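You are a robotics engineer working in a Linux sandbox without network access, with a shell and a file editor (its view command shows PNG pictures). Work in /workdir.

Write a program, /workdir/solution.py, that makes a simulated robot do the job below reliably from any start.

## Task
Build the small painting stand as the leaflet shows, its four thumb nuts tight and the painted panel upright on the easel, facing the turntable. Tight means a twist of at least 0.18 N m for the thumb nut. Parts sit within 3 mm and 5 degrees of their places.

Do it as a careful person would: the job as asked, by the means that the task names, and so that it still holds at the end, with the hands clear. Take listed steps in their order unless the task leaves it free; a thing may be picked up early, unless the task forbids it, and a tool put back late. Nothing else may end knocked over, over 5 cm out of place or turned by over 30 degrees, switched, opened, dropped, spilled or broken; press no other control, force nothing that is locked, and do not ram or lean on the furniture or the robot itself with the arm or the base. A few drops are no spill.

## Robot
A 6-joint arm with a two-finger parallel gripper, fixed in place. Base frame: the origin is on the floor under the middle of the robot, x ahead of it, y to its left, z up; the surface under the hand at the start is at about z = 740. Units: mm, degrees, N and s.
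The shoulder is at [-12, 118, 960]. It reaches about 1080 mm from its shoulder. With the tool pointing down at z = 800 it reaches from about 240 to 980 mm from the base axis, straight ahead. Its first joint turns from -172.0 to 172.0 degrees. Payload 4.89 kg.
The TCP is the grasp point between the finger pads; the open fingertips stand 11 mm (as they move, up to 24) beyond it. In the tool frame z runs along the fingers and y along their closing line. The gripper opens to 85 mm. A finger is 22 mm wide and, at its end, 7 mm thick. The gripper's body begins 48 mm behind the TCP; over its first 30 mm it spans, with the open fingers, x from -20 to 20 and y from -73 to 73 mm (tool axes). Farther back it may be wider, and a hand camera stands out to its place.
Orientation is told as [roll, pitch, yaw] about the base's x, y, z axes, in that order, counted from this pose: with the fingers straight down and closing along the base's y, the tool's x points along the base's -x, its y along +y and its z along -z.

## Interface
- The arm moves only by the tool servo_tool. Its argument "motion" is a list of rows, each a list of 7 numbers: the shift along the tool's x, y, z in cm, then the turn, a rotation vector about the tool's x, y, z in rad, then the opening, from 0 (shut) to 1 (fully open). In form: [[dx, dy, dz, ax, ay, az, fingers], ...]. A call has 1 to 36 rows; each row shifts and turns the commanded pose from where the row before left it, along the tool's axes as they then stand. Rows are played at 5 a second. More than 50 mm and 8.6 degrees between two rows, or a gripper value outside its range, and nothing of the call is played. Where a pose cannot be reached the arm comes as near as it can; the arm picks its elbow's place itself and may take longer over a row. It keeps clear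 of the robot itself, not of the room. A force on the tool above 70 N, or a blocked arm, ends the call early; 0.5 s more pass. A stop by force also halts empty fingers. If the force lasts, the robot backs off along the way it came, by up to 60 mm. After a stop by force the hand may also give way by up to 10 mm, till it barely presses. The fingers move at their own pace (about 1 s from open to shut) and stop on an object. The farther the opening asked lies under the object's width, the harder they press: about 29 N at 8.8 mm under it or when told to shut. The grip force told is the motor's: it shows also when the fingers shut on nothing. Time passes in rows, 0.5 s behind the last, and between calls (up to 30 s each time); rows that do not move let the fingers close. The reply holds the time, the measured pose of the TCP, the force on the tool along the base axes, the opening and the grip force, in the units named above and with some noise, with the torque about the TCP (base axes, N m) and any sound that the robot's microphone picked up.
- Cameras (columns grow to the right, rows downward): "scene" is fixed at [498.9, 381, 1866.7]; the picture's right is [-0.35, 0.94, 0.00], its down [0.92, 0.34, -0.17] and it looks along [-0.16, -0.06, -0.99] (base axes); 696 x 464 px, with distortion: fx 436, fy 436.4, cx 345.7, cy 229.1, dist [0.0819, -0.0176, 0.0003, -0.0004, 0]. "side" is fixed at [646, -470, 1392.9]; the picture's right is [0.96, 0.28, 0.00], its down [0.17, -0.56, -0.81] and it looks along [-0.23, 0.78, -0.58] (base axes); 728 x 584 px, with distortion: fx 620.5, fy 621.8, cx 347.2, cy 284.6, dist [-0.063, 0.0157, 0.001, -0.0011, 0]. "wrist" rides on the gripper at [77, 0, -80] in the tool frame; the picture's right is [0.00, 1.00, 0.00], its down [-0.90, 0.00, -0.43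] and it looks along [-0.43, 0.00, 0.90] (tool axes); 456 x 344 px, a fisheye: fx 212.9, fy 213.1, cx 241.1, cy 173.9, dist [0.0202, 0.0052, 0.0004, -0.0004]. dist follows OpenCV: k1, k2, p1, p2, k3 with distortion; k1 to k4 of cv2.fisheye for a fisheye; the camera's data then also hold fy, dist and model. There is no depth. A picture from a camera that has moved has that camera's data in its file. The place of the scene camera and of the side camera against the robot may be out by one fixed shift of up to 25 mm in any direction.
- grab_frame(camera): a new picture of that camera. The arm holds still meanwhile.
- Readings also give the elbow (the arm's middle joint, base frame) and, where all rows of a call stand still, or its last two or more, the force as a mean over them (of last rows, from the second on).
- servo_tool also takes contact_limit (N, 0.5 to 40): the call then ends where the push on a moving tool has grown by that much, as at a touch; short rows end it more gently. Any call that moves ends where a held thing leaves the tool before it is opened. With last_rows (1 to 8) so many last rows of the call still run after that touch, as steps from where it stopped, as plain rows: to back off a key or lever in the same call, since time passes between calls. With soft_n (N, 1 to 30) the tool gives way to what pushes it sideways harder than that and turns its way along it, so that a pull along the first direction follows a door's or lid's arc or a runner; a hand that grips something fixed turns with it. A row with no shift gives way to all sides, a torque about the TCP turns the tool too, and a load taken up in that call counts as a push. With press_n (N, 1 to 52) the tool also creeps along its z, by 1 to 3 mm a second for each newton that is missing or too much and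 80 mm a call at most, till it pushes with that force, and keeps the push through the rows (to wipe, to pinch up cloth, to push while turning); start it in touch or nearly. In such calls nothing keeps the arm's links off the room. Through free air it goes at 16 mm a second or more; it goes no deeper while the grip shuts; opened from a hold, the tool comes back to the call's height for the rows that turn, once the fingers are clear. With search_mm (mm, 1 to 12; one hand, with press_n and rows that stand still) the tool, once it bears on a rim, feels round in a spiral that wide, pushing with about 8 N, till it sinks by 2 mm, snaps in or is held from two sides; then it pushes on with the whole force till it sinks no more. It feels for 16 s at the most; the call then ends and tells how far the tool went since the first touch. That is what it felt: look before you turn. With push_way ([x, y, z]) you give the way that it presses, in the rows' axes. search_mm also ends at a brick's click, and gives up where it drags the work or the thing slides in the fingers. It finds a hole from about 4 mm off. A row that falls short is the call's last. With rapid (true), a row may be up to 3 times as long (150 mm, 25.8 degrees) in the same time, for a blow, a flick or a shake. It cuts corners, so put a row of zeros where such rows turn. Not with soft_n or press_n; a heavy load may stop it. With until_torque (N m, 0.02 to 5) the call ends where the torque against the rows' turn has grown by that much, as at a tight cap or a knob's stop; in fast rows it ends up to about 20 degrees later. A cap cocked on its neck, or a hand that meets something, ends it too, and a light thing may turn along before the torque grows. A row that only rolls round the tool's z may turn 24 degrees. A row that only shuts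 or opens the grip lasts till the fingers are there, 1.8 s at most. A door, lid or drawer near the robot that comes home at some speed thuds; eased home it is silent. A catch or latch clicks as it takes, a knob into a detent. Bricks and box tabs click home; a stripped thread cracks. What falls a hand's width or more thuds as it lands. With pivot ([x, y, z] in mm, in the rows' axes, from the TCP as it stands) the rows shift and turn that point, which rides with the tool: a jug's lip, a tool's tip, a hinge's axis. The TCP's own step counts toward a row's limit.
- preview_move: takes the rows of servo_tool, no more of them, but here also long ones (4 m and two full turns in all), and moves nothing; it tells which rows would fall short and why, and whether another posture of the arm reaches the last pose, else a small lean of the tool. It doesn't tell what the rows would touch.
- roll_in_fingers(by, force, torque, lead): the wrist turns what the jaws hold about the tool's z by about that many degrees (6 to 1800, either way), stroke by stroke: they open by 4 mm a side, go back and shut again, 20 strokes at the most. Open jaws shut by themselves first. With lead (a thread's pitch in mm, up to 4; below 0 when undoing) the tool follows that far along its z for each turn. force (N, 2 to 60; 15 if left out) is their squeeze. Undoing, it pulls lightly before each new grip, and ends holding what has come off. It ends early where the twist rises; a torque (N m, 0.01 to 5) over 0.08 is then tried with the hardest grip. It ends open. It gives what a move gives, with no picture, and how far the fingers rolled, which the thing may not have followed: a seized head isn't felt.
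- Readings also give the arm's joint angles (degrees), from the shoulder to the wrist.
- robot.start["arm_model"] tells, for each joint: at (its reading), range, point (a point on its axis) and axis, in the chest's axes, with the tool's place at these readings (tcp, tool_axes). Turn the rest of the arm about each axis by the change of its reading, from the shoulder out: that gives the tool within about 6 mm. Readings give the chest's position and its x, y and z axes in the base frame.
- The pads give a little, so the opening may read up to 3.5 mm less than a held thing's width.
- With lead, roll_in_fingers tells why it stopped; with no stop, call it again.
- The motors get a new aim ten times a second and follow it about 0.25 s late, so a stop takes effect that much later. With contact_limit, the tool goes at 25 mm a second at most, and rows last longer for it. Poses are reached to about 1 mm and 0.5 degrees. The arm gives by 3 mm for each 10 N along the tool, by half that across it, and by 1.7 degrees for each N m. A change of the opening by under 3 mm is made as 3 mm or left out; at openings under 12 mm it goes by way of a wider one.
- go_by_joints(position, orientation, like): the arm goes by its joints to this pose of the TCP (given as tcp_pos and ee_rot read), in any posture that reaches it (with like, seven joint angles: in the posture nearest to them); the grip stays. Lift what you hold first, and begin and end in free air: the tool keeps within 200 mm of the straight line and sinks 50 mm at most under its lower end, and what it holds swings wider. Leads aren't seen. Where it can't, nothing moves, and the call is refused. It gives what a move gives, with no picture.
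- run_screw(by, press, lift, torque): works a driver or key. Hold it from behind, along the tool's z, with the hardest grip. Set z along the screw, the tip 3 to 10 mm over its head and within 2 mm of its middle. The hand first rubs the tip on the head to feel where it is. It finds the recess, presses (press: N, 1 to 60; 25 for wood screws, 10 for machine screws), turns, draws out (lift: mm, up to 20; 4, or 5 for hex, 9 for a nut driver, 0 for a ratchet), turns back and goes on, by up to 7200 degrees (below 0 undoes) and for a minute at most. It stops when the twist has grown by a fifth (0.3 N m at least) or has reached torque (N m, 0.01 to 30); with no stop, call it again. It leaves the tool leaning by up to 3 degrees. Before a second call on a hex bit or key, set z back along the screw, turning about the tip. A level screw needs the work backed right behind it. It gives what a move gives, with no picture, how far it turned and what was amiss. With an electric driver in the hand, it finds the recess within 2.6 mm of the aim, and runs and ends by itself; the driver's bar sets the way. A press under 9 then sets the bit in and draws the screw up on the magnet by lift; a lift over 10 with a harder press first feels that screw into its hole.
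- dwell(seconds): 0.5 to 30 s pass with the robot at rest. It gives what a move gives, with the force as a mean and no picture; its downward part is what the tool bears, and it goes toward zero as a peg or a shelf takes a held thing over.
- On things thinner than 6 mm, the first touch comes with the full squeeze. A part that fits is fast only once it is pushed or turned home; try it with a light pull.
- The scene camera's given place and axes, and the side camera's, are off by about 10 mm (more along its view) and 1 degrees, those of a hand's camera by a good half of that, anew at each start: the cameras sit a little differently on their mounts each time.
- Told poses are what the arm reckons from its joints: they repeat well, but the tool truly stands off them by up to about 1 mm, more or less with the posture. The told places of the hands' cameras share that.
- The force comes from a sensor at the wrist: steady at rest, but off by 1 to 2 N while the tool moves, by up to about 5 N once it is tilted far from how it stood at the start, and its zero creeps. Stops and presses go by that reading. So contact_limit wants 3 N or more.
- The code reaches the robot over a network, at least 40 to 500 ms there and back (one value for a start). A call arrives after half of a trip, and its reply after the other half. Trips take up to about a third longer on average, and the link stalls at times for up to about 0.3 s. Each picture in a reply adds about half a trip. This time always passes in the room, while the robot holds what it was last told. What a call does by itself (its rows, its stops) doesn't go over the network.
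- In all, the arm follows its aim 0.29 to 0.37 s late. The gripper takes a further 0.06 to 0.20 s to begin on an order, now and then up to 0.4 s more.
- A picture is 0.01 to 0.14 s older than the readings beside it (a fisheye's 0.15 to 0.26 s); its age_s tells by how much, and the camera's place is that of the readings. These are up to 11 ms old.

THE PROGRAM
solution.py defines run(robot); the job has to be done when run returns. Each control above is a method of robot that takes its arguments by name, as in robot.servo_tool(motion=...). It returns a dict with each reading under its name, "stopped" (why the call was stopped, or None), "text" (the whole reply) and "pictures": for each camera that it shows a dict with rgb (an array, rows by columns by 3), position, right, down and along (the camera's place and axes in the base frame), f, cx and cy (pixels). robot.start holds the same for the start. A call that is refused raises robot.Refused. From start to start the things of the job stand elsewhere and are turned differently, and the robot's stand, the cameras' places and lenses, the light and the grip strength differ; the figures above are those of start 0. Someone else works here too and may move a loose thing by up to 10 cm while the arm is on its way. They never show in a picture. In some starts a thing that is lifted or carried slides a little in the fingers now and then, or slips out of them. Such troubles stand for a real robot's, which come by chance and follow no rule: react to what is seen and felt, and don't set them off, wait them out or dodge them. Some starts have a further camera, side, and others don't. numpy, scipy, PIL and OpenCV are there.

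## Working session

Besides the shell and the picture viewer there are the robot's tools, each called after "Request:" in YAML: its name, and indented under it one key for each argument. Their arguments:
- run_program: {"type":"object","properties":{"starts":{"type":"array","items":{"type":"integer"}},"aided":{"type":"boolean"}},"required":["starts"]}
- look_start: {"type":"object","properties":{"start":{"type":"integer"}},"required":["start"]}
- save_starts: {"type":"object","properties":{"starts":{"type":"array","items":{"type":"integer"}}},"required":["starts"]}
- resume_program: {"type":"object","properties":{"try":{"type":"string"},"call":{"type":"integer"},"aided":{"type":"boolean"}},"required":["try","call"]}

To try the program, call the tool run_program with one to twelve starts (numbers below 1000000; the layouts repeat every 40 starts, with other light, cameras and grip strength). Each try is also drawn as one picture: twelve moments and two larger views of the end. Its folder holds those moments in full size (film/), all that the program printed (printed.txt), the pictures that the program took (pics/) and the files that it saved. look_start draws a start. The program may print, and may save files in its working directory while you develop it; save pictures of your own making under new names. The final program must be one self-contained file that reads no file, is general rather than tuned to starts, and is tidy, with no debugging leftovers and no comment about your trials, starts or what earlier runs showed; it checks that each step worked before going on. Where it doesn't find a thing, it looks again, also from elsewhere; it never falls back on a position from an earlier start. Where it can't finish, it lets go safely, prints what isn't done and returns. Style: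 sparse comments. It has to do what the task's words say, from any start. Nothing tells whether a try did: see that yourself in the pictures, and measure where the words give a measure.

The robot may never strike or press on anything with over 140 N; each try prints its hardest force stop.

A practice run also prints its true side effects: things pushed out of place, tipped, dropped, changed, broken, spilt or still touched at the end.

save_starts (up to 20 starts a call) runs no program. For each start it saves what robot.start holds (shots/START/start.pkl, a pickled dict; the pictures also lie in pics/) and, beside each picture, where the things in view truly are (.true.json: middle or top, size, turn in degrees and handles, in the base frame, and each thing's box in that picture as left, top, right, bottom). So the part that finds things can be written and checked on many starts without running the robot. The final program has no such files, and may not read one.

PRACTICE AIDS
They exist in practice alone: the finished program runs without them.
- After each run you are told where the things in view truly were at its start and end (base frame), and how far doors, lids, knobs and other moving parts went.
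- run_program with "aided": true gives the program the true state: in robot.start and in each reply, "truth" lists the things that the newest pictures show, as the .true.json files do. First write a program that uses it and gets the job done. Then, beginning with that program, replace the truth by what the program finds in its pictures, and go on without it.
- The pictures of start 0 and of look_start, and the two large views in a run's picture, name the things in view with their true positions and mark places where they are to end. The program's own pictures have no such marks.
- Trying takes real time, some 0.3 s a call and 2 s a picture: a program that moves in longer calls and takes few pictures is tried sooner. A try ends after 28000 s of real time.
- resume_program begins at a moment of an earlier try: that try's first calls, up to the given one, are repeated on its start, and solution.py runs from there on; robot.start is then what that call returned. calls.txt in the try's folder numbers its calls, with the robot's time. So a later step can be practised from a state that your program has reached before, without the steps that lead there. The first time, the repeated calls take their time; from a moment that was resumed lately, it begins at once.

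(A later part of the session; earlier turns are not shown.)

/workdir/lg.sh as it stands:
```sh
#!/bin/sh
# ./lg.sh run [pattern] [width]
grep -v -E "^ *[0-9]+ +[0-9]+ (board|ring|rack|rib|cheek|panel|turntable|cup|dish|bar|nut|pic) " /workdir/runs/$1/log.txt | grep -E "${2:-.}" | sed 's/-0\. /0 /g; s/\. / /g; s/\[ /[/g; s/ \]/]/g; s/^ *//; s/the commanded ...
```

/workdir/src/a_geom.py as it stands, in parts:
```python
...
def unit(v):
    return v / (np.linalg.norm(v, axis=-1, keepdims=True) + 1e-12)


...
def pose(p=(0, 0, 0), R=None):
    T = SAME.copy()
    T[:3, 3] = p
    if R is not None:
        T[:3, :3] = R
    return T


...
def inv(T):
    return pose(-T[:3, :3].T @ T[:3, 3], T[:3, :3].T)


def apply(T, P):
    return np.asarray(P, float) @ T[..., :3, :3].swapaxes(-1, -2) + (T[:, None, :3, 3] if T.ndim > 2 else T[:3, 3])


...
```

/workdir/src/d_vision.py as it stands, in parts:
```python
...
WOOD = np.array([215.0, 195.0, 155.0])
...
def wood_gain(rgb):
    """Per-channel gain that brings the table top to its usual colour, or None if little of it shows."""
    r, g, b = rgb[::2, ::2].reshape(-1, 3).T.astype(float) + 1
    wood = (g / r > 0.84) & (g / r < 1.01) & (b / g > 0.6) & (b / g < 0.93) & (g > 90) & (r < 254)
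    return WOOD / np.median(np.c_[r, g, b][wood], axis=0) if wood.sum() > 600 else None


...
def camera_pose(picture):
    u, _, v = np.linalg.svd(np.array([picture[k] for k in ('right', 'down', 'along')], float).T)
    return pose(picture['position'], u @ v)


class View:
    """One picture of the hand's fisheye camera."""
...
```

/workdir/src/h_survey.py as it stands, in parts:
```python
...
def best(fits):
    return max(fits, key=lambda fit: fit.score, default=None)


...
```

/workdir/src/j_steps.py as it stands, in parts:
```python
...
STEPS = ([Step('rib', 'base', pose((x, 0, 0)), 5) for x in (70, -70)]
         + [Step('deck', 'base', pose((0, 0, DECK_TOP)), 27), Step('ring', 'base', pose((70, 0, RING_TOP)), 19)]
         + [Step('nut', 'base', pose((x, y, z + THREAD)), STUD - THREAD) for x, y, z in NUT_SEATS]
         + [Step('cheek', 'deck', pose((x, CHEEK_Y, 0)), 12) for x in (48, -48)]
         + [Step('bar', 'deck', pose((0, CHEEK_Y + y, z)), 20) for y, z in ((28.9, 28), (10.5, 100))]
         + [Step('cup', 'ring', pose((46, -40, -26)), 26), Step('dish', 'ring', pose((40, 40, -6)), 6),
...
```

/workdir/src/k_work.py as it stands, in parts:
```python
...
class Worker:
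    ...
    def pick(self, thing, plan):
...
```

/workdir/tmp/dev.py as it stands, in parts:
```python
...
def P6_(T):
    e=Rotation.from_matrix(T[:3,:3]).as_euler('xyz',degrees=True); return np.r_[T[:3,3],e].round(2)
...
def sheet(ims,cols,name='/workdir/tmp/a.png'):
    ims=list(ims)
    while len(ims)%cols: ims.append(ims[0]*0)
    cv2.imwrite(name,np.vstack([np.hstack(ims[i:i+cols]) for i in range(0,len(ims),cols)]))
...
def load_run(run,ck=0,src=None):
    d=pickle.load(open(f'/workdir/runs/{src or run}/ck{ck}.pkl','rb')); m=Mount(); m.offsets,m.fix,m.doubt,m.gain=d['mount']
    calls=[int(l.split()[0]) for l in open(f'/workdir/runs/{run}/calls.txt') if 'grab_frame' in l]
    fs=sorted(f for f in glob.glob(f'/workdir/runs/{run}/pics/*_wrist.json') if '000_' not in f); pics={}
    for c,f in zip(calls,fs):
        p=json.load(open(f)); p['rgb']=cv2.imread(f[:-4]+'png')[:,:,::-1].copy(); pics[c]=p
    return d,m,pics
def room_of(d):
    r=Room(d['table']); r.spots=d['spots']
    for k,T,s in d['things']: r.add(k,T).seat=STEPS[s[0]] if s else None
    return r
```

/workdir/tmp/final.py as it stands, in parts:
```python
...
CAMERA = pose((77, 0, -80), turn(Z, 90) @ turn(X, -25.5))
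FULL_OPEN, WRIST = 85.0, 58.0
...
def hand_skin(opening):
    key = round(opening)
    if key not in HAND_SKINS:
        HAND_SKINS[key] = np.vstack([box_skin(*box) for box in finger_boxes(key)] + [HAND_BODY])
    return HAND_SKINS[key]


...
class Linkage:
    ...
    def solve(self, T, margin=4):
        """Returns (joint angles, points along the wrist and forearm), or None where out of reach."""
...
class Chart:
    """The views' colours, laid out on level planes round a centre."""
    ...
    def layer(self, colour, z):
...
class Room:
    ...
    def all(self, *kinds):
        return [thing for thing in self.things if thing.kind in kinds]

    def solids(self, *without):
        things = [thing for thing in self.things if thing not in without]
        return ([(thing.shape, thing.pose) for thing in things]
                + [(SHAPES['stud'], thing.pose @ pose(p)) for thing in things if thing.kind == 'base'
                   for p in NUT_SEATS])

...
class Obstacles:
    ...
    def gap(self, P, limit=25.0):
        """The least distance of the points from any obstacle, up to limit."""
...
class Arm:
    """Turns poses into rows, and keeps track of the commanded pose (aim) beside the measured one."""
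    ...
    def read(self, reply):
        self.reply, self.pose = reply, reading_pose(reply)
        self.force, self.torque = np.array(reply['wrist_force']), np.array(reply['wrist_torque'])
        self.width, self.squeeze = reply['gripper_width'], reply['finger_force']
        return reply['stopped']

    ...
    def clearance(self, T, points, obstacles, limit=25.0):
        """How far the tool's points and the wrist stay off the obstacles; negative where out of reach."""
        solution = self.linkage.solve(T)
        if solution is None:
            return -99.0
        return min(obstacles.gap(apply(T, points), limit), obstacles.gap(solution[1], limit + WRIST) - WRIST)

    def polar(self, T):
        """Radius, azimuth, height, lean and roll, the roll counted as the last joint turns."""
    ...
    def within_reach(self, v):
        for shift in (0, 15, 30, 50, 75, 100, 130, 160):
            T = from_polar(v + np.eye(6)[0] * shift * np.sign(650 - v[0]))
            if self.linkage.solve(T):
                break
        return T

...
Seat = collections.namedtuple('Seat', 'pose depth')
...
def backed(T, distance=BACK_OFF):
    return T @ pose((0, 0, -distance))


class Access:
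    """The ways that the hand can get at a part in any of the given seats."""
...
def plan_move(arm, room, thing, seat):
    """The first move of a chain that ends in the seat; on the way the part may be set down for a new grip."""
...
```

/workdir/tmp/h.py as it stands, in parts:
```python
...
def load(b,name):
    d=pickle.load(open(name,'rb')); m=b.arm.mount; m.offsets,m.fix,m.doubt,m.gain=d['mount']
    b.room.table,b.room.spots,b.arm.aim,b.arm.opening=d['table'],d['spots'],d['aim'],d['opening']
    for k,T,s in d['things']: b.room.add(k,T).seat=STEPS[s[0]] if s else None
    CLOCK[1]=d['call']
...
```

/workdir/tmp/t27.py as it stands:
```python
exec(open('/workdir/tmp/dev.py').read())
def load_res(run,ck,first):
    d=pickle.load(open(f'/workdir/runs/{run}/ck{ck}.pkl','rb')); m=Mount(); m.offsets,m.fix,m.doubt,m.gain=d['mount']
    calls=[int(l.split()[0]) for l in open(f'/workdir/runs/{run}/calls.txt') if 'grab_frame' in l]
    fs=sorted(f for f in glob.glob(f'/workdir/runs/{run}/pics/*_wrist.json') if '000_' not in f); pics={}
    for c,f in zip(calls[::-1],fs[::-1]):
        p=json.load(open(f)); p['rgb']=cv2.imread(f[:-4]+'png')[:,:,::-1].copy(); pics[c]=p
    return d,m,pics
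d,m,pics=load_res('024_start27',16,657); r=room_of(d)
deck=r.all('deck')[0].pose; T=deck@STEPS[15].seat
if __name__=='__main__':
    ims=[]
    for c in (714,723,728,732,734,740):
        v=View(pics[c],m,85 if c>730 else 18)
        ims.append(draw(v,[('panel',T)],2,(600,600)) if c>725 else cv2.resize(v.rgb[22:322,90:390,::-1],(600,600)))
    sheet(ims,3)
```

```bash
cd /workdir && cat tmp/dev.py; ./lg.sh 025_start42 . 200 | tail -32; cat runs/025_start42/log.txt | grep -E " (board|ring|rack|rib|cheek|panel|turntable|cup|dish|bar|nut) " | head -30 | cut -c1-150
```

```text
import pickle,glob,sys,os,json
src=''.join(open(f).read() for f in sorted(glob.glob('/workdir/src/[a-y]_*.py')))
exec(compile(src,'lib','exec'),globals())
np.set_printoptions(suppress=True,precision=2,linewidth=170)
def P6_(T):
    e=Rotation.from_matrix(T[:3,:3]).as_euler('xyz',degrees=True); return np.r_[T[:3,3],e].round(2)
def draw(view,items,k=3,crop=None,raw=False):
    im=cv2.resize(view.rgb[:,:,::-1],None,fx=k,fy=k,interpolation=cv2.INTER_CUBIC)
    pts=[]
    for kind,T in items:
        m=view.match(kind,T,1.5,[(SHAPES[a],b) for a,b in items if b is not T])
        if not len(m.P): continue
        uv=view.project(apply(T,m.P)); pts.append(uv)
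        for u,w,o in zip(uv,m.weight,m.off):
            if not raw: cv2.circle(im,tuple(np.round(((u+.5)*k-.5)*16).astype(int).tolist()),14,(0,200,0) if w>0.2 and abs(o)<.8 else (0,0,255),-1,cv2.LINE_AA,4)
    if crop and pts:
        c=(np.vstack(pts).min(0)+np.vstack(pts).max(0))/2*k
        im=cv2.getRectSubPix(im,crop,(float(c[0]),float(c[1])))
    return im
def sheet(ims,cols,name='/workdir/tmp/a.png'):
    ims=list(ims)
    while len(ims)%cols: ims.append(ims[0]*0)
    cv2.imwrite(name,np.vstack([np.hstack(ims[i:i+cols]) for i in range(0,len(ims),cols)]))
def load_survey(i):
    s=pickle.load(open(f'/workdir/shots/{i}/start.pkl','rb'))
    pics,base=pickle.load(open(f'/workdir/runs/015_start{i}/survey.pkl','rb'))
    m=Mount(); m.offsets=[np.zeros(3)]; views=[View(p,m,85) for p in pics]
    if os.path.exists(f'/workdir/tmp/room{i}.pkl'):
        items,table,m.fix=pickle.load(open(f'/workdir/tmp/room{i}.pkl','rb')); m.doubt=2
    else: items=None
    return s,views,base,items
def load_run(run,ck=0,src=None):
    d=pickle.load(open(f'/workdir/runs/{src or run}/ck{ck}.pkl','rb')); m=Mount(); m.offsets,m.fix,m.doubt,m.gain=d['mount']
    calls=[int(l.split()[0]) for l in open(f'/workdir/runs/{run}/calls.txt') if 'grab_frame' in l]
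    fs=sorted(f for f in glob.glob(f'/workdir/runs/{run}/pics/*_wrist.json') if '000_' not in f); pics={}
    for c,f in zip(calls,fs):
        p=json.load(open(f)); p['rgb']=cv2.imread(f[:-4]+'png')[:,:,::-1].copy(); pics[c]=p
    return d,m,pics
def room_of(d):
    r=Room(d['table']); r.spots=d['spots']
    for k,T,s in d['things']: r.add(k,T).seat=STEPS[s[0]] if s else None
    return r
54   147 down False -0.47 [0.4 0.2 -0.5 0 0.1 -0.1] [0.1 -0.1 0.7] [0.1 0 0]
57   150 stand base <[435.6 349.9 751.5 0 0 25.2] d[0.2 -0.1 0.4 0 0 0.1] e0.90 c0.56 s0.73 n286>
57   150 check rib <[498.6 379.7 751.1 0.5 0.7 24.9] d[-0.1 0 0 0.1 0.9 -0.2] e1.00 c0.21 s0.61 n123> [0.3 0.2 -0.5 0 0.1 -0.2]
57   150 STEP 1 rib cpu 60.31
63   166 inspect rib <[475.5 97 757.8 0 0 -45] d[-0.1 0 0 0 0 0] e0.95 c0.85 s0.90 n171>
66   174 pick <[475.3 96.9 757.7 0 0 -45] d[-0.2 -0.1 -0.1 0 0 0] e0.95 c0.91 s0.93 n88> 2.78 [0 -45 34.2 180 0 90]
71   183 grip 6.10 28.40 [-0.3 0.2 0.1] [0.8 0.2 0.1 0 0 0]
76   195 stand base <[435.4 349.8 750.9 0 0 25.2] d[0 -0.1 -0.2 0 0 0] e0.86 c0.49 s0.68 n135>
77   198 entry False 9.41 [0 0.3 9.5 0.1 0 -0.1] [-0.1 -0.1 0.1]
78   200 down False -0.39 [-0.5 0.5 -0.2 0.2 0 -0.1] [0.2 0.1 0.6] [0 0 0.1]
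81   204 stand base <[435.6 349.5 750.9 0 0 25.1] d[0.1 -0.4 -0.3 0 0 -0.1] e0.91 c0.55 s0.73 n227>
81   204 check rib <[372.3 319.4 751 -0.3 0.7 25.2] d[0.2 -0.4 -0.1 -0.6 0.5 0.1] e1.00 c0.42 s0.71 n146> [0.5 -0.3 -0.2 0.2 0 180]
81   204 STEP 2 deck cpu 64.95
87   214 inspect deck <[219.4 470.3 762.1 0 0 -39.6] d[0 0 0 0 0 0.] e0.99 c0.85 s0.92 n1122>
90   220 pick <[219.4 470.5 762 0 0 -39.6] d[-0.1 0.2 -0.1 0 0 0] e1.00 c0.89 s0.94 n338> 0.23 [0 2 11.9 180 0 -90]
95   229 grip 23.90 29.90 [0.2 -0.5 0.6] [0.2 -0.2 -0.2 -0.2 -0.1 -0.1]
99   235 hold <[434.7 349.5 826.5 0.2 0 25.1] d[-0.3 0.2 0 0 0 0] e0.96 c0.87 s0.92 n262> <[434.6 349.5 826.6 0.2 0 25.1] d[-0.4 0.3 -8.1 0 0 0] e0.96 c0.87 s0.92 n262> [-0.3 0.3 0.1 0 0 0]
99   235 stand base <[435.4 349.6 751.1 0 0 25.1] d[-0.1 0 0 0 0 0] e0.77 c-0.48 s0.15 n12>
100   238 entry False 31.05 [-0.9 0.2 31 0.2 0.1 0] [-0.1 -0.3 -3.2]
101   243 down False -0.05 [-0.6 0.1 0 0 0.3 0] [0 -0.4 -2.7] [0.1 0 0]
104   246 check deck <[435.3 349.8 785 0.1 0.3 25.1] d[-0.2 0.2 -0.1 0 0.3 0] e0.97 c0.86 s0.92 n328> [-0.6 0.1 0 0 0.3 0]
104   246 STEP 3 ring cpu 67.42
110   260 inspect ring <[719.9 137.7 759.7 0 0 -38] d[0 0 0 0 0 0.] e0.97 c0.79 s0.88 n708>
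110   260 TROUBLE Trouble('there is no room to grip the ring')
116   272 inspect ring <[719.8 137.7 759.6 0 0 -38] d[0 0 0 0 0 0.] e0.98 c0.81 s0.89 n708>
116   272 TROUBLE Trouble('there is no room to grip the ring')
122   283 inspect ring <[719.8 137.8 759.7 0 0 -38.1] d[0 0 0 0 0 0.] e0.97 c0.81 s0.89 n708>
122   283 TROUBLE Trouble('there is no room to grip the ring')
128   295 inspect ring <[719.7 137.7 759.8 0 0 -38.1] d[0 0 0 0 0 0.] e0.97 c0.80 s0.89 n708>
128   295 TROUBLE Trouble('there is no room to grip the ring')
134   306 inspect ring <[719.7 137.6 759.7 0 0 -38] d[0 0 0 0 0 -0.] e0.97 c0.79 s0.88 n708>
134   306 TROUBLE Trouble('there is no room to grip the ring')
 28    53 board <[ 98.1 590.2 752. -0. 0. 135. ] d[-4.5 1.1 -0.2 -0. -0. 0. ] e0.48 c0.40 s1.10 n626>
 28    53 ring <[719.7 137.7 759.8 0. 0. -38. ] d[-2.5 1.4 -0.3 0. -0. 2. ] e0.96 c0.86 s1.63 n1288>
 28    53 rack <[541.1 134.4 758.3 -0. -0. -44.9] d[ 2.5 1.3 0.2 -0. -0. 0.1] e0.74 c0.22 s1.01 n1447>
 28    53 rib <[447.2 125. 757.9 0.1 0.4 -44.9] d[ 0.8 0.6 -0.3 0.4 0.3 -0. ] e0.76 c0.85 s0.81 n472>
 28    53 rib <[475.4 97.2 758.1 -0.1 1.2 -45. ] d[ 0.8 0.9 -0.2 0.8 0.9 -0.2] e0.79 c0.73 s0.76 n488>
 28    53 cheek <[507.9 72.8 757.5 0.1 -0.1 -45. ] d[ 0.5 0.6 -0.8 0.1 -0.1 -0.1] e0.76 c0.58 s0.67 n615>
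 28    53 cheek <[536.2 44.3 757.2 0. -0.2 -44.9] d[ 0.3 0.5 -1.1 -0.1 -0.2 -0. ] e0.81 c0.59 s0.70 n651>
 28    53 panel <[634.7 227.4 744.7 2.8 -0.7 -45.4] d[ 3.7 4.1 -0.7 1.6 -2.4 -0.5] e0.80 c0.21 s0.51 n725>
 28    53 turntable <[390.8 557.5 739.9 -1.6 -1.4 -0.1] d[ 2.4 -14.9 -0.2 -1.6 -1.4 -0.1] e0.99 c0.89 s0.94 n296>
 28    53 cup <[222.9 779.8 737.8 3.8 0.1 -0.2] d[-2.7 13. -2.3 3.8 0.1 -0.2] e0.72 c0.76 s0.68 n382>
 28    53 dish <[137.8 628.2 752.2 -1.1 2.2 -0.1] d[ 0.1 13.2 0.3 -1.1 2.2 -0.1] e0.77 c0.78 s0.77 n333>
 28    53 bar <[624.9 360.8 740. -0.5 -0.3 137.8] d[-0.8 0.5 -0.1 0.6 -0.1 -1.6] e0.91 c0.69 s0.80 n483>
 28    53 bar <[ 698.1 283.6 740.4 -1. 0.1 -156.4] d[0. 0.7 0.3 1. 0.3 0.4] e0.81 c0.71 s0.76 n527>
 28    53 nut <[ 36.8 404.6 739.9 0.7 -1.6 -0. ] d[-1.6 -0.7 -0.2 0.7 -1.6 -0. ] e1.00 c0.71 s0.85 n440>
 28    53 nut <[318.7 643.7 739.9 0.7 -0.9 0. ] d[ 0.4 0.9 -0.2 0.7 -0.9 0. ] e0.95 c0.71 s0.83 n352>
 28    53 nut <[ -3.6 434.9 739.6 -0.4 -0.7 -0. ] d[ 0.6 -0.2 -0.5 -0.4 -0.7 -0. ] e0.96 c0.71 s0.83 n353>
 28    53 nut <[-29.5 553.5 738.9 0.3 -0.9 -0. ] d[-0.3 -1.7 -1.2 0.3 -0.9 -0. ] e0.92 c0.65 s0.78 n359>
 35   102 STEP 0 rib cpu 51.82
 40   115 inspect rib <[447.1 125.2 757.5 -0. -0. -45. ] d[-0.1 -0. -0. -0. 0. 0. ] e0.99 c0.85 s0.92 n171>
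 57   150 check rib <[498.6 379.7 751.1 0.5 0.7 24.9] d[-0.1 0. -0. 0.1 0.9 -0.2] e1.00 c0.21 s0.61 n123> [ 0.3 0.2 -0.5 -0. 0.1 -0.2]
 57   150 STEP 1 rib cpu 60.31
 63   166 inspect rib <[475.5 97. 757.8 -0. 0. -45. ] d[-0.1 0. -0. -0. 0. 0. ] e0.95 c0.85 s0.90 n171>
 81   204 check rib <[372.3 319.4 751. -0.3 0.7 25.2] d[ 0.2 -0.4 -0.1 -0.6 0.5 0.1] e1.00 c0.42 s0.71 n146> [ 0.5 -0.3 -0.2 0.2 -0. 180. ]
104   246 STEP 3 ring cpu 67.42
110   260 inspect ring <[719.9 137.7 759.7 0. 0. -38. ] d[-0. -0. 0. 0. 0. 0.] e0.97 c0.79 s0.88 n708>
116   272 inspect ring <[719.8 137.7 759.6 0. 0. -38. ] d[-0. 0. 0. 0. -0. 0.] e0.98 c0.81 s0.89 n708>
122   283 inspect ring <[719.8 137.8 759.7 0. 0. -38.1] d[-0. -0. 0. 0. -0. 0.] e0.97 c0.81 s0.89 n708>
128   295 inspect ring <[719.7 137.7 759.8 0. 0. -38.1] d[-0. -0. 0. 0. -0. 0.] e0.97 c0.80 s0.89 n708>
134   306 inspect ring <[719.7 137.6 759.7 -0. 0. -38. ] d[-0. -0. 0. 0. 0. -0.] e0.97 c0.79 s0.88 n708>
```

```bash
cd /workdir && ./lg.sh 025_start48 . 200 | tail -30; ls runs/025_start48 runs/025_start48/film
```

```text
513  1055 down False -0.54 [0.3 -0.4 -0.5 -0.2 -0.1 -0.1] [0.7 -0.1 1.1] [0 0.1 0]
516  1058 stand deck <[341.3 416.1 783.7 0 0 174.6] d[-0.1 -0.1 -1 0 0 -0.1] e0.84 c0.68 s0.76 n282>
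516  1058 check cheek <[383.2 350.2 784.2 -0.2 0 174.5] d[-0.2 0.1 -0.6 0.2 0 -0.2] e0.68 c0.25 s0.47 n176> [0.2 -0.5 -0.5 -0.2 -0.1 0]
516  1058 STEP 11 bar cpu 100.75
522  1067 inspect bar <[550.8 449.9 740.1 0 0 -59] d[0 0 0 0 0 -0.] e0.90 c0.61 s0.75 n278>
525  1080 pick <[550 451.2 739.9 0 0 -59] d[-0.7 1.3 -0.1 0 0 -0.1] e0.94 c0.76 s0.85 n134> 0.33 [0 0 32.2 180 0 0]
530  1088 grip 6.10 39.10 [0.6 -0.1 0.8] [-0.2 0.1 -0.3 0.1 0.1 0.1]
534  1096 hold <[332.5 325.2 847.9 0.2 0 174.6] d[0.3 0.1 0 0 0 0.1] e0.94 c0.79 s0.86 n65> <[332.9 325 842.8 0.2 -1.6 174.6] d[-0.7 -0.1 -2.9 0 1.5 0.1] e0.97 c0.85 s0.91 n65> [-0.1 0.1 -5.1 0 -1.5 -
534  1096 stand deck <[341.4 416.1 784.3 0 0 174.9] d[0.1 0 -0.4 0 0 0.2] e0.90 c0.74 s0.82 n292>
535  1098 entry False 23.95 [0.1 -0.4 24 0 0 -0.1] [0.7 0 -0.3]
536  1103 down False -4.15 [-0.7 0 -4.1 0 0 -0.1] [0.2 0.4 -0.5] [-0.1 0 0]
539  1105 stand deck <[341.7 416.2 784.4 0 0 174.7] d[0.3 0.1 -0.3 0 0 0] e0.90 c0.77 s0.84 n341>
539  1105 check bar <[333.3 325.3 812.4 0 -0.4 174.6] d[0.2 -0.3 -0.3 0.1 0.4 -0.2] e0.98 c0.90 s0.94 n128> [-0.6 0 -4.1 0 0 -0.1]
539  1105 STEP 12 bar cpu 109.33
544  1113 inspect bar <[327 170 742.5 90 0 -133.7] d[0 0 0 0 0 -0.] e0.97 c0.64 s0.78 n249>
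547  1131 pick <[326.9 170 742.5 -90 0 46.3] d[-0.1 0 -0.1 0 0 0] e0.97 c0.63 s0.80 n124> 12.71 [-55.8 -23.1 11 90 0 -170]
552  1139 grip 22.00 40.60 [0.5 0.4 -0.1] [-0.4 -0.6 -0.2 -0.1 0 -0.1]
556  1148 hold <[841.9 403.2 757.6 -90.1 0.1 76.2] d[-0.2 0.2 0 0 0 0] e0.89 c0.74 s0.82 n16> <[842 403.4 756.1 -90.1 1.3 76.2] d[-0.6 0.2 0.3 0 1.1 0] e0.93 c0.73 s0.83 n16> [0.4 1.6 0.2 0 0 1.1]
557  1150 entry False 4.18 [-0.2 -4.5 -0.6 0 0.1 -0.3] [0.5 0.3 1.5]
558  1151 down False -0.52 [0.1 0.3 -1 -0.2 0 -0.2] [0.5 0.9 6.3] [0.1 0 0]
565  1163 inspect bar <[842.9 402.8 743 -91.1 0.2 75.6] d[0 0 0 -0.2 -0.6 0] e0.96 c0.63 s0.78 n293>
566  1168 TROUBLE Trouble('there is no clear way')
573  1179 inspect bar <[842.9 402.6 742.7 -90 0.2 75.6] d[0 0 0 0.2 0.5 0] e0.99 c0.61 s0.78 n286>
574  1184 TROUBLE Trouble('there is no clear way')
581  1196 inspect bar <[843 402.6 742.6 90 0 -104.3] d[0 0 0 0 0 0.] e0.99 c0.60 s0.77 n286>
582  1202 TROUBLE Trouble('there is no clear way')
589  1213 inspect bar <[843 402.7 742.8 90 0 -104.3] d[0 0 0 0 0 0.1] e0.99 c0.60 s0.77 n286>
590  1218 TROUBLE Trouble('there is no clear way')
597  1230 inspect bar <[843 402.8 742.6 90 0 -104.3] d[0 0 0 0 0 -0.] e0.98 c0.60 s0.77 n286>
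598  1236 TROUBLE Trouble('there is no clear way')
runs/025_start48:
calls.txt
ck0.pkl
ck1.pkl
ck10.pkl
ck11.pkl
ck12.pkl
ck2.pkl
ck3.pkl
ck4.pkl
ck5.pkl
ck6.pkl
ck7.pkl
ck8.pkl
ck9.pkl
film
film.png
log.txt
pics
printed.txt
solution.py

runs/025_start48/film:
00_0s.png
01_37s.png
02_111s.png
03_159s.png
04_230s.png
05_319s.png
06_398s.png
07_550s.png
08_755s.png
09_931s.png
10_1096s.png
11_1245s.png
```

```bash
cd /workdir && cat > tmp/d42.py <<'EOF'
exec(open('/workdir/tmp/dev.py').read())
class R: start=pickle.load(open('/workdir/shots/2/start.pkl','rb'))
d,m,pics=load_run('025_start42',3); room=room_of(d); arm=Arm(R)
for t in room.things: print(t.kind,P6_(t.pose))
ring=room.all('ring')[0]
src=Access(arm,room,ring,[Seat(ring.pose,0)]); tg=Access(arm,room,ring,[Seat(room.all('base')[0].pose@STEPS[3].seat,19)],24,.15)
for g,grip in enumerate(src.grips):
    print(g,P6_(grip.pose),src.costs[g],src.best(g),tg.costs[g],tg.best(g))
    T=ring.pose@grip.pose
    for V in (T,backed(T),backed(T,25)):
        sol=arm.linkage.solve(V)
        print('  ',sol and sol[0], [(t.kind,round(Obstacles([(t.shape,t.pose)]).gap(apply(V,hand_skin(45))),1), sol and round(Obstacles([(t.shape,t.pose)]).gap(sol[1],100)-WRIST,1)) for t in room.things if Obstacles([(t.shape,t.pose)]).gap(apply(V,hand_skin(45)))<20 or sol and Obstacles([(t.shape,t.pose)]).gap(sol[1],100)<80])
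EOF
python3 tmp/d42.py
```

```text
base [435.5  349.66 751.12   0.    -0.    25.14]
deck [435.34 349.83 785.12   0.    -0.    25.14]
board [ 98.14 590.2  751.95  -0.     0.01 135.  ]
ring [719.74 137.65 759.83   0.01   0.   -38.  ]
rack [541.13 134.44 758.28  -0.01  -0.05 -44.87]
deck rest [219.62 470.29 761.78   0.01  -0.02 -39.57]
ring rest [719.74 137.65 759.83   0.01   0.   -38.  ]
rib [498.87 379.4  751.12   0.    -0.    25.14]
rib [372.13 319.92 751.12   0.    -0.    25.14]
cheek [507.95  72.78 757.52   0.14  -0.08 -44.97]
cheek [536.17  44.34 757.24   0.02  -0.23 -44.91]
panel [634.69 227.4  744.65   2.82  -0.66 -45.35]
leaflet [1027.13  -30.13  740.53  -29.97   -0.42  -45.22]
leaflet [508.09 539.99 742.7  -30.87  -0.52 -42.19]
wall [701.03 704.24 740.11   0.     0.   -44.87]
turntable [390.77 557.5  739.95  -1.62  -1.39  -0.1 ]
cup [222.87 779.82 737.82   3.78   0.15  -0.17]
dish [137.81 628.15 752.21  -1.11   2.18  -0.09]
bar [624.89 360.81 740.03  -0.51  -0.28 137.79]
bar [ 698.11  283.55  740.4    -1.03    0.09 -156.37]
nut [ 36.76 404.55 739.94   0.71  -1.59  -0.02]
nut [318.65 643.68 739.9    0.69  -0.85   0.01]
nut [ -3.64 434.88 739.63  -0.42  -0.65  -0.01]
nut [-29.53 553.46 738.93   0.27  -0.89  -0.02]
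0 [ -0.5    0.    18.18 180.     0.    90.  ] [0.35] (inf, None, None) [0.26] (np.float64(2.588653348900026), 45, np.int64(0))
   [  0.34  39.88  92.93 132.82  89.99 128.34] [('ring', np.float64(1.4), 42.0), ('rack', np.float64(10.4), 42.0), ('ring rest', np.float64(7.4), 42.0), ('panel', np.float64(-0.3), 42.0)]
   [  0.34  34.75  91.08 125.84  89.99 128.34] [('panel', np.float64(-1.9), 42.0)]
   [  0.34  37.65  92.31 129.97  89.99 128.34] [('panel', np.float64(-0.6), 42.0)]
1 [ -0.5    0.    19.68 180.     0.    90.  ] [0.35] (inf, None, None) [0.26] (np.float64(1.7553200154142685), 45, np.int64(0))
   [  0.34  39.74  92.9  132.65  89.99 128.34] [('ring', np.float64(1.7), 42.0), ('rack', np.float64(11.3), 42.0), ('ring rest', np.float64(8.9), 42.0), ('panel', np.float64(-0.2), 42.0)]
   [  0.34  34.63  91.02 125.66  89.99 128.34] [('panel', np.float64(-1.9), 42.0)]
   [  0.34  37.52  92.27 129.79  89.99 128.34] [('panel', np.float64(-0.7), 42.0)]
2 [ -0.5    0.    18.18 180.     0.   -90.  ] [0.1] (inf, None, None) [0.19] (np.float64(2.528040792035481), 45, np.int64(0))
   [  0.34  39.88  92.93 132.82  89.99 -51.66] [('ring', np.float64(1.4), 42.0), ('rack', np.float64(10.4), 42.0), ('ring rest', np.float64(7.4), 42.0), ('panel', np.float64(-0.3), 42.0)]
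   [  0.34  34.75  91.08 125.84  89.99 -51.66] [('panel', np.float64(-1.9), 42.0)]
   [  0.34  37.65  92.31 129.97  89.99 -51.66] [('panel', np.float64(-0.6), 42.0)]
3 [ -0.5    0.    19.68 180.     0.   -90.  ] [0.1] (inf, None, None) [0.19] (np.float64(1.6947074588563398), 45, np.int64(0))
   [  0.34  39.74  92.9  132.65  89.99 -51.66] [('ring', np.float64(1.7), 42.0), ('rack', np.float64(11.3), 42.0), ('ring rest', np.float64(8.9), 42.0), ('panel', np.float64(-0.2), 42.0)]
   [  0.34  34.63  91.02 125.66  89.99 -51.66] [('panel', np.float64(-1.9), 42.0)]
   [  0.34  37.52  92.27 129.79  89.99 -51.66] [('panel', np.float64(-0.7), 42.0)]
```

View /workdir/runs/025_start42/film/11_310s.png

```text
The path /workdir/runs/025_start42/film/11_310s.png does not exist. Please provide a valid path.
```

```bash
cd /workdir && ls tmp/*.py; cat tmp/fake.py | head -70; grep -h "entry" runs/025_start4[3-6]/log.txt | awk 'NR%16==4' | cut -c1-150
```

```text
tmp/d42.py
tmp/dev.py
tmp/e1.py
tmp/e2.py
tmp/e3.py
tmp/ed.py
tmp/exp1.py
tmp/exp2.py
tmp/exp3.py
tmp/exp4.py
tmp/exp5.py
tmp/exp6.py
tmp/exp7.py
tmp/fake.py
tmp/final.py
tmp/geo.py
tmp/h.py
tmp/harness.py
tmp/holds.py
tmp/lib0.py
tmp/m1.py
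tmp/m2.py
tmp/m3.py
tmp/m4.py
tmp/ov.py
tmp/pics.py
tmp/prof.py
tmp/r2.py
tmp/r3.py
tmp/r4.py
tmp/rect.py
tmp/sol_025.py
tmp/t1.py
tmp/t10.py
tmp/t11.py
tmp/t12.py
tmp/t13.py
tmp/t2.py
tmp/t20.py
tmp/t21.py
tmp/t22.py
tmp/t23.py
tmp/t24.py
tmp/t25.py
tmp/t26.py
tmp/t27.py
tmp/t28.py
tmp/t29.py
tmp/t3.py
tmp/t30.py
tmp/t4.py
tmp/t5.py
tmp/t6.py
tmp/t7.py
tmp/t8.py
tmp/t9.py
tmp/tr.py
tmp/v1.py
tmp/v2.py
__name__='x'
exec(open('/workdir/tmp/t27.py').read())
os.chdir('/tmp')
class Fake:
    class Refused(Exception): pass
    def __init__(s,i,pics):
        s.start=pickle.load(open(f'/workdir/shots/{i}/start.pkl','rb')); s.T=reading_pose(s.start); s.w=85; s.pics=pics; s.stop=None; s.n=0
    def reply(s,stopped=None):
        r=dict(s.start); R=s.T[:3,:3]@DOWN
        r.update(tcp_pos=list(s.T[:3,3]),ee_rot=list(Rotation.from_matrix(R).as_euler('xyz',degrees=True)),gripper_width=s.w,stopped=stopped,text=''); return r
    def servo_tool(s,motion,**k):
        assert len(motion)<=36; json.dumps([motion,k])
        for row in motion:
            s.T=s.T@from_twist(np.r_[np.array(row[:3])*10,np.degrees(row[3:6])]); s.w=max(6,row[6]*85)
            if s.stop and 'contact_limit' in k and s.stop(s.T): return s.reply('touch')
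        return s.reply()
    def go_by_joints(s,**k): return s.reply()
    def dwell(s,**k): return s.reply()
    def grab_frame(s,camera):
        s.n+=1; p=s.pics[s.n%len(s.pics)]; return {'pictures':{'wrist':p}}
def builder(pics):
    f=Fake(27,pics); b=Builder(f); b.room=room_of(d); b.arm.mount=m; return f,b
f,b=builder([pics[c] for c in (732,734,740)])
pan=b.room.all('panel')[0]; pan.pose=b.seat(STEPS[15])
print(b.undone())
b.confirm(pan,STEPS[15]); print(b.undone())
b.find_stand(); print('inspect',b.inspect(pan),to_twist(inv(b.seat(STEPS[15]))@pan.pose))
b.review(); b.park(); print(b.arm.pose[:3,3])
ch=b.room.all('cheek')[0]; b.held=ch; b.hold=inv(grips('cheek')[0].pose); b.held_width=6; b.arm.opening=0
place=ch.pose; b.hold=inv(pose((0,9,84),DOWN@turn(Z,90))); T=place@inv(b.hold); f.T=shifted(T,30*Z); b.arm.feel(); b.arm.aim=b.arm.pose
f.stop=lambda U:U[2,3]<T[2,3]+11; print(b.lower(place,12,3))
b.held=b.room.all('turntable')[0]; b.hold=inv(pose((0,0,33.4),DOWN@turn(Z,90))); b.measure_hold(View(pics[699],m,52))
print(open('/tmp/log.txt').read()[-4200:]); os.remove('/tmp/log.txt')
127   295 entry False 22.86 [-0.2 0.1 22.9 -0. 0.1 -0.1] [ 0. 0.6 -0.6]
 76   194 entry False 9.28 [-0.7 0. 9.2 0.1 0.2 0. ] [0. 0.2 0.1]
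728  1691 entry False 9.25 [ 0.1 0. 9.2 -0.2 -0.1 0.3] [ 0.7 -0.8 0.2]
663  1645 entry False 30.00 [ 0.5 -0.2 30. 0.1 0.1 0.1] [-0.9 -1.3 1.5]
800  1513 entry False 24.01 [-0.3 0.6 24. -0.1 0. 0. ] [0.1 0.8 1.8]
```

```bash
cd /workdir && cat > tmp/d48.py <<'EOF'
exec(open('/workdir/tmp/dev.py').read())
class R: start=pickle.load(open('/workdir/shots/8/start.pkl','rb'))
d,m,pics=load_run('025_start48',12); room=room_of(d); arm=Arm(R)
def T6(v): return pose(v[:3],Rotation.from_euler('xyz',v[3:],degrees=True).as_matrix())
bars=room.all('bar'); bar=[b for b in bars if not b.seat][0]; bar.pose=T6([842.9,402.8,743,-90,0.2,75.6])
step=STEPS[11]; seat=Seat(room.all('deck')[0].pose@step.seat,step.depth)
plan=plan_move(arm,room,bar,seat)
print(plan.cost,P6_(plan.grip.pose),P6_(plan.pick@plan.grip.pose),P6_(plan.place),plan.seat is seat)
goal=backed(plan.pick@plan.grip.pose)
start=camera_pose(pics[565])@inv(CAMERA); print(P6_(start))
ob=Obstacles(room.solids(),room.table); pts=hand_skin(plan.pick_opening)
print(arm.polar(start),arm.polar(goal),arm.linkage.solve(start)[0],arm.linkage.solve(goal)[0], arm.clearance(goal,pts,ob))
a,b=arm.polar(start),arm.polar(goal)
for rise in (0,60,150):
  for s in np.linspace(0,1,21):
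    v=a+(b-a)*s; v[2]=max(a[2],b[2])+rise
    T=arm.within_reach(v); sol=arm.linkage.solve(T); print(rise,s.round(2),sol and sol[0],arm.clearance(T,pts,ob))
EOF
python3 tmp/d48.py
```

```text
12.315488005500981 [ 20.77  18.02  11.   -90.     0.   120.  ] [ 827.1   385.48  761.09 -180.    -59.8    75.6 ] [465.21 245.46 812.79  49.26 -89.96  85.64] False
[822.31 420.59 854.24 179.94   2.65 119.94]
[923.63  27.09 854.24  -2.64  -0.2  -87.15] [ 880.52   22.38  791.27   47.9   -35.8  -126.78] [ 20.76  61.58  38.29 100.36  92.6   80.8 ] [ -0.12  58.95  82.19 164.12  33.12 116.84] 6.429351954893281
0 0.0 [ 20.76  61.58  38.29 100.36  92.6   80.8 ] 25.0
0 0.05 [ 19.72  59.59  42.57 104.13  89.87  82.  ] 25.0
0 0.1 [ 18.66  57.84  46.44 107.67  87.09  83.24] 25.0
0 0.15 [ 17.59  56.3   49.99 111.02  84.28  84.54] 25.0
0 0.2 [ 16.51  54.93  53.27 114.22  81.43  85.89] 25.0
0 0.25 [ 15.42  53.74  56.33 117.29  78.55  87.29] 25.0
0 0.3 [ 14.32  52.69  59.19 120.25  75.63  88.74] 25.0
0 0.35 [ 13.21  51.79  61.86 123.13  72.69  90.24] 25.0
0 0.4 [ 12.11  51.03  64.38 125.93  69.72  91.79] 25.0
0 0.45 [ 11.    50.41  66.74 128.68  66.73  93.4 ] 25.0
0 0.5 [  9.9   49.92  68.95 131.37  63.71  95.06] 25.0
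0 0.55 [  8.8   49.57  71.02 134.03  60.68  96.78] 25.0
0 0.6 [  7.72  49.34  72.96 136.66  57.64  98.57] 25.0
0 0.65 [  6.65  49.26  74.76 139.29  54.58 100.44] 25.0
0 0.7 [  5.6   49.3   76.42 141.91  51.51 102.39] 22.70044565426992
0 0.75 [  4.58  49.48  77.95 144.55  48.43 104.43] 16.87150198419806
0 0.8 [  3.57  49.8   79.35 147.24  45.36 106.58] 10.940886716371374
0 0.85 [  2.6   50.26  80.59 149.98  42.28 108.87] 5.392521196606916
0 0.9 [  1.66  50.87  81.69 152.81  39.21 111.31] 1.311038747404723
0 0.95 [  0.75  51.62  82.63 155.76  36.16 113.96] -0.47898248093062534
0 1.0 [ -0.12  52.53  83.39 158.89  33.12 116.84] -0.44213337365985694
60 0.0 [20.76 60.08 32.4  92.96 92.6  80.8 ] 25.0
60 0.05 [19.72 57.7  37.35 97.02 89.87 82.  ] 25.0
60 0.1 [ 18.66  55.65  41.71 100.75  87.09  83.24] 25.0
60 0.15 [ 17.59  53.86  45.65 104.24  84.28  84.54] 25.0
60 0.2 [ 16.51  52.27  49.26 107.54  81.43  85.89] 25.0
60 0.25 [ 15.42  50.87  52.6  110.69  78.55  87.29] 25.0
60 0.3 [ 14.32  49.63  55.72 113.72  75.63  88.74] 25.0
60 0.35 [ 13.21  48.54  58.64 116.66  72.69  90.24] 25.0
60 0.4 [ 12.11  47.6   61.38 119.51  69.72  91.79] 25.0
60 0.45 [ 11.    46.79  63.97 122.29  66.73  93.4 ] 25.0
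60 0.5 [  9.9   46.13  66.4  125.03  63.71  95.06] 25.0
60 0.55 [  8.8   45.59  68.69 127.72  60.68  96.78] 25.0
60 0.6 [  7.72  45.2   70.84 130.4   57.64  98.57] 25.0
60 0.65 [  6.65  44.93  72.87 133.07  54.58 100.44] 23.160595494731268
60 0.7 [  5.6   44.8   74.76 135.74  51.51 102.39] 19.8780503218563
60 0.75 [  4.58  44.8   76.52 138.44  48.43 104.43] 17.01160865968037
60 0.8 [  3.57  44.94  78.15 141.18  45.36 106.58] 14.475612490922595
60 0.85 [  2.6   45.22  79.64 143.99  42.28 108.87] 11.88837142217973
60 0.9 [  1.66  45.65  81.   146.9   39.21 111.31] 11.255488155302473
60 0.95 [  0.75  46.23  82.2  149.95  36.16 113.96] 12.457550590417044
60 1.0 [ -0.12  46.97  83.24 153.18  33.12 116.84] 11.814618465124624
150 0.0 [20.64 57.02 25.11 82.62 92.6  80.69] 25.0
150 0.05 [19.72 58.52 22.58 83.08 89.87 82.  ] 25.0
150 0.1 [18.66 55.32 29.17 87.87 87.09 83.24] 25.0
150 0.15 [17.59 52.74 34.54 92.01 84.28 84.54] 25.0
150 0.2 [16.51 50.56 39.19 95.76 81.43 85.89] 25.0
150 0.25 [15.42 48.67 43.35 99.24 78.55 87.29] 25.0
150 0.3 [ 14.32  47.    47.14 102.52  75.63  88.74] 25.0
150 0.35 [ 13.21  45.53  50.64 105.65  72.69  90.24] 25.0
150 0.4 [ 12.11  44.23  53.9  108.66  69.72  91.79] 25.0
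150 0.45 [ 11.    43.09  56.95 111.57  66.73  93.4 ] 25.0
150 0.5 [  9.9   42.1   59.82 114.42  63.71  95.06] 25.0
150 0.55 [  8.8   41.25  62.53 117.22  60.68  96.78] 25.0
150 0.6 [  7.72  40.54  65.09 119.98  57.64  98.57] 25.0
150 0.65 [  6.65  39.96  67.5  122.73  54.58 100.44] 25.0
150 0.7 [  5.6   39.53  69.78 125.49  51.51 102.39] 25.0
150 0.75 [  4.58  39.22  71.93 128.27  48.43 104.43] 25.0
150 0.8 [  3.57  39.06  73.95 131.09  45.36 106.58] 25.0
150 0.85 [  2.6   39.03  75.83 133.99  42.28 108.87] 25.0
150 0.9 [  1.66  39.16  77.59 137.    39.21 111.31] 25.0
150 0.95 [  0.75  39.43  79.21 140.16  36.16 113.96] 25.0
150 1.0 [ -0.12  39.87  80.68 143.52  33.12 116.84] 25.0
```

```bash
cd /workdir && cat > tmp/s1.py <<'EOF'
exec(open('/workdir/tmp/dev.py').read())
rows=[]
for i in range(52):
    f=f'shots/{i}/start.pkl'
    rgb=pickle.load(open(f,'rb'))['pictures']['wrist']['rgb'] if i<40 else cv2.imread(f'runs/025_start{i}/pics/000_wrist.png')[:,:,::-1]
    if rgb is None: continue
    g=wood_gain(rgb); 
    print(i,None if g is None else (WOOD/g).round(0).astype(int),(rgb[...,0]>=252).mean().round(2),end=' | ')
EOF
ls runs/025_start41/pics | head -5; python3 tmp/s1.py; echo; grep -E "board|rack|ring " runs/025_start*/log.txt | grep -E " (board|rack|ring) <" | grep -v -E "inspect|check" | awk '{print $1,$4,$(NF-3),$(NF-2),$(NF-1)}' | sed 's/runs.025_start//; s/.log.txt//' | paste - - -
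```

```text
000_scene.json
000_scene.png
000_side.json
000_side.png
000_wrist.json
0 [236 213 178] 0.26 | 1 [217 203 171] 0.0 | 2 [231 210 166] 0.18 | 3 [205 185 150] 0.01 | 4 [201 187 158] 0.0 | 5 [193 180 154] 0.0 | 6 [202 194 163] 0.0 | 7 [213 193 161] 0.09 | 8 [210 188 154] 0.03 | 9 [230 208 174] 0.11 | 10 [197 182 156] 0.0 | 11 [202 190 161] 0.0 | 12 [217 198 161] 0.07 | 13 [217 207 178] 0.0 | 14 [232 210 174] 0.08 | 15 [207 190 157] 0.04 | 16 [200 190 162] 0.0 | 17 [232 209 177] 0.07 | 18 [222 205 170] 0.08 | 19 [194 183 156] 0.0 | 20 [218 202 176] 0.0 | 21 [211 195 165] 0.0 | 22 [218 204 173] 0.0 | 23 [191 178 157] 0.0 | 24 [222 210 178] 0.01 | 25 [190 179 147] 0.0 | 26 [223 203 172] 0.01 | 27 [238 221 187] 0.06 | 28 [202 185 156] 0.0 | 29 [228 209 170] 0.13 | 30 [202 188 160] 0.01 | 31 [197 190 161] 0.0 | 32 [243 214 175] 0.17 | 33 [203 182 152] 0.0 | 34 [233 213 176] 0.26 | 35 [229 207 172] 0.13 | 36 [219 204 171] 0.03 | 37 [233 216 184] 0.1 | 38 [211 188 151] 0.08 | 39 [231 211 177] 0.15 | 40 [194 180 148] 0.0 | 41 [245 212 174] 0.31 | 42 [207 198 170] 0.02 | 43 [199 185 154] 0.0 | 44 [232 208 173] 0.08 | 45 [232 208 178] 0.12 | 46 [211 191 156] 0.0 | 47 [220 199 168] 0.0 | 48 [224 210 175] 0.1 | 49 [208 206 180] 0.01 | 50 [224 202 163] 0.16 | 51 [238 213 193] 0.29 | 
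40: board e0.43 c0.37 s1.08	40: ring e0.97 c0.86 s1.67	40: rack e0.62 c0.34 s0.94
41: board e0.39 c0.34 s0.80	41: ring e0.94 c0.53 s1.24	41: rack e0.11 c0.14 s0.62
42: board e0.48 c0.40 s1.10	42: ring e0.96 c0.86 s1.63	42: rack e0.74 c0.22 s1.01
43: board e0.52 c0.39 s1.23	43: ring e0.96 c0.82 s1.69	43: rack e0.62 c0.27 s0.88
44: board e0.49 c0.53 s1.12	44: ring e0.98 c0.88 s1.69	44: rack e0.79 c0.26 s1.03
45: board e0.49 c0.34 s1.10	45: ring e0.96 c0.83 s1.61	45: rack e0.74 c0.26 s1.06
46: board e0.38 c0.56 s1.08	46: ring e0.96 c0.89 s1.82	46: rack e0.65 c0.29 s0.91
47: board e0.45 c0.46 s1.08	47: ring e0.87 c0.75 s1.63	47: rack e0.73 c0.27 s1.04
48: board e0.49 c0.42 s1.13	48: ring e0.94 c0.81 s1.70	48: rack e0.76 c0.24 s1.02
49: board e0.51 c0.37 s1.13	49: ring e0.98 c0.70 s1.48	49: rack e0.69 c0.30 s0.98
50: board e0.43 c0.53 s1.28	50: ring e0.84 c0.74 s1.57	50: rack e0.80 c0.26 s1.06
51: board e0.40 c0.41 s1.10	51: ring e0.76 c0.60 s1.44	51: rack e0.54 c0.32 s0.84
```

```bash
cd /workdir && cat > tmp/s2.py <<'EOF'
exec(open('/workdir/tmp/dev.py').read())
def survey_views(run):
    d,m,pics=load_run(run,0)
    log=open(f'/workdir/runs/{run}/log.txt').read().split('\n')
    last=int([l for l in log if ' board <' in l][0].split()[0])
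    cs=[c for c in pics if c<=last]
    return d,m,[pics[c] for c in cs]
if __name__=='__main__':
  ims=[]
  for run in ('025_start41','025_start51','025_start40'):
    d,m,ps=survey_views(run); views=[View(p,m,85) for p in ps]
    print(run,[tuple((WOOD/g).round().astype(int).tolist()) if (g:=wood_gain(p['rgb'])) is not None else None for p in ps])
    base=[T for k,T,s in d['things'] if k=='base'][0]; centre=unit(base[:3,3]*(1,1,0))*580
    ch=Chart(views[1:],centre,520,2.5)
    for v in views: v.maps['r'],v.maps['g'],v.maps['b']=np.moveaxis(v.rgb.astype(np.float32),-1,0)
    z=round(d['table']+12)
    col=np.dstack([ch.layer(c,z)[0] for c in 'bgr']).astype(np.uint8)
    ims+=[col]+[np.dstack([ch.layer(c,z)[0]*255]*3).astype(np.uint8) for c in ('brown','wood')]
  sheet(ims,3)
EOF
python3 tmp/s2.py
```

```text
025_start41 [(219, 188, 162), None, None, None, (228, 198, 171), (221, 193, 166), (225, 194, 167), (217, 189, 162), (216, 187, 160), (227, 196, 170), (224, 194, 165), (221, 190, 164), (210, 181, 154), (214, 185, 161)]
025_start51 [(235, 211, 192), (213, 191, 173), (238, 212, 193), (226, 202, 183), (238, 213, 193), (228, 204, 184), (220, 198, 180), (217, 196, 178), (234, 211, 193), (226, 202, 184), (226, 203, 184), (240, 216, 196), (210, 187, 168), (224, 203, 184)]
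025_start40 [(190, 176, 145), (197, 182, 150), (194, 180, 149), (178, 165, 136), (180, 166, 136), (171, 157, 130), (182, 166, 137), (171, 156, 128), (175, 157, 129), (200, 185, 152), (211, 197, 165), (181, 166, 137), (186, 171, 140), (173, 159, 131)]
```

View /workdir/tmp/a.png

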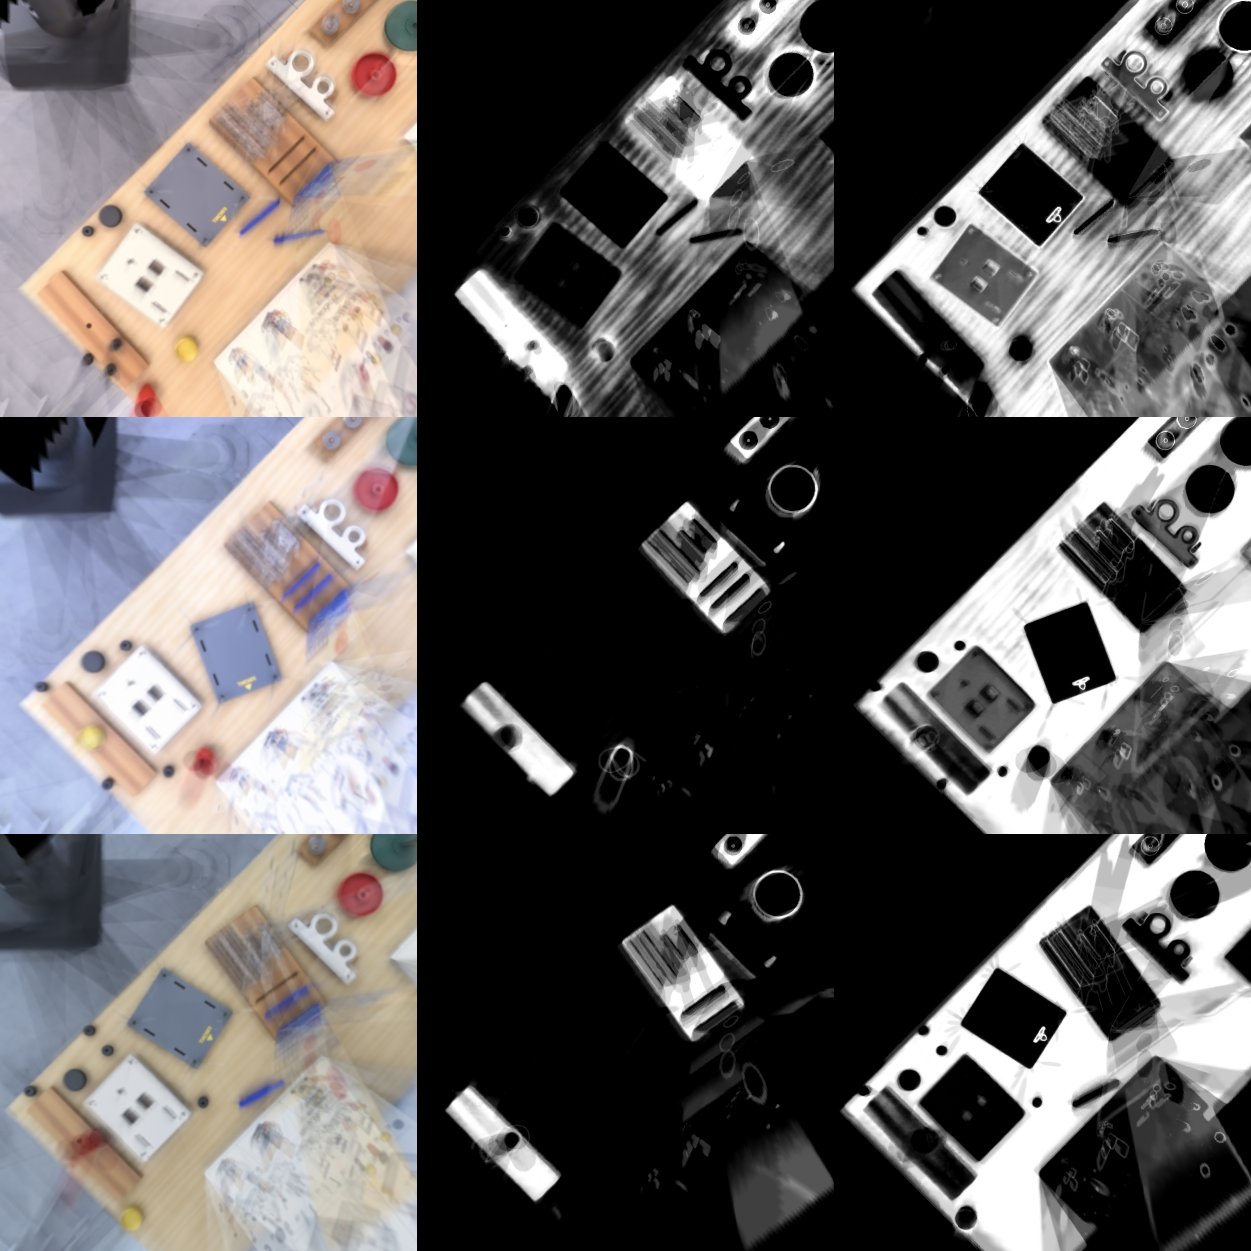

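```bash
cd /workdir && cat > tmp/s3.py <<'EOF'
__name__='x'
exec(open('/workdir/tmp/s2.py').read())
d,m,ps=survey_views('025_start41')
ims=[p['rgb'][:,:,::-1].copy() for p in ps[:6]]
for p in ps[:6]:
    r,g,b=p['rgb'][::2,::2].reshape(-1,3).T.astype(float)+1
    w=(g/r>.75)&(g/r<1.01)&(b/g>.6)&(b/g<.93)&(g>90)
    print(w.sum(),np.percentile(r[w],(10,50,90)),np.percentile((g/r)[w],(10,50,90)),np.percentile((b/g)[w],(10,50,90)))
print(m.gain)
sheet(ims,3)
EOF
python3 tmp/s3.py
```

```text
10565 [188. 231. 253.] [0.8  0.82 0.86] [0.77 0.8  0.86]
3557 [198. 242. 256.] [0.76 0.82 0.89] [0.76 0.8  0.84]
6733 [217. 255. 256.] [0.79 0.84 0.92] [0.78 0.81 0.84]
9355 [215. 253. 256.] [0.8  0.83 0.88] [0.78 0.81 0.85]
10250 [204. 252. 256.] [0.81 0.83 0.88] [0.78 0.81 0.85]
10366 [180. 229. 253.] [0.8  0.82 0.84] [0.78 0.8  0.85]
[0.9  0.93 0.88]
```

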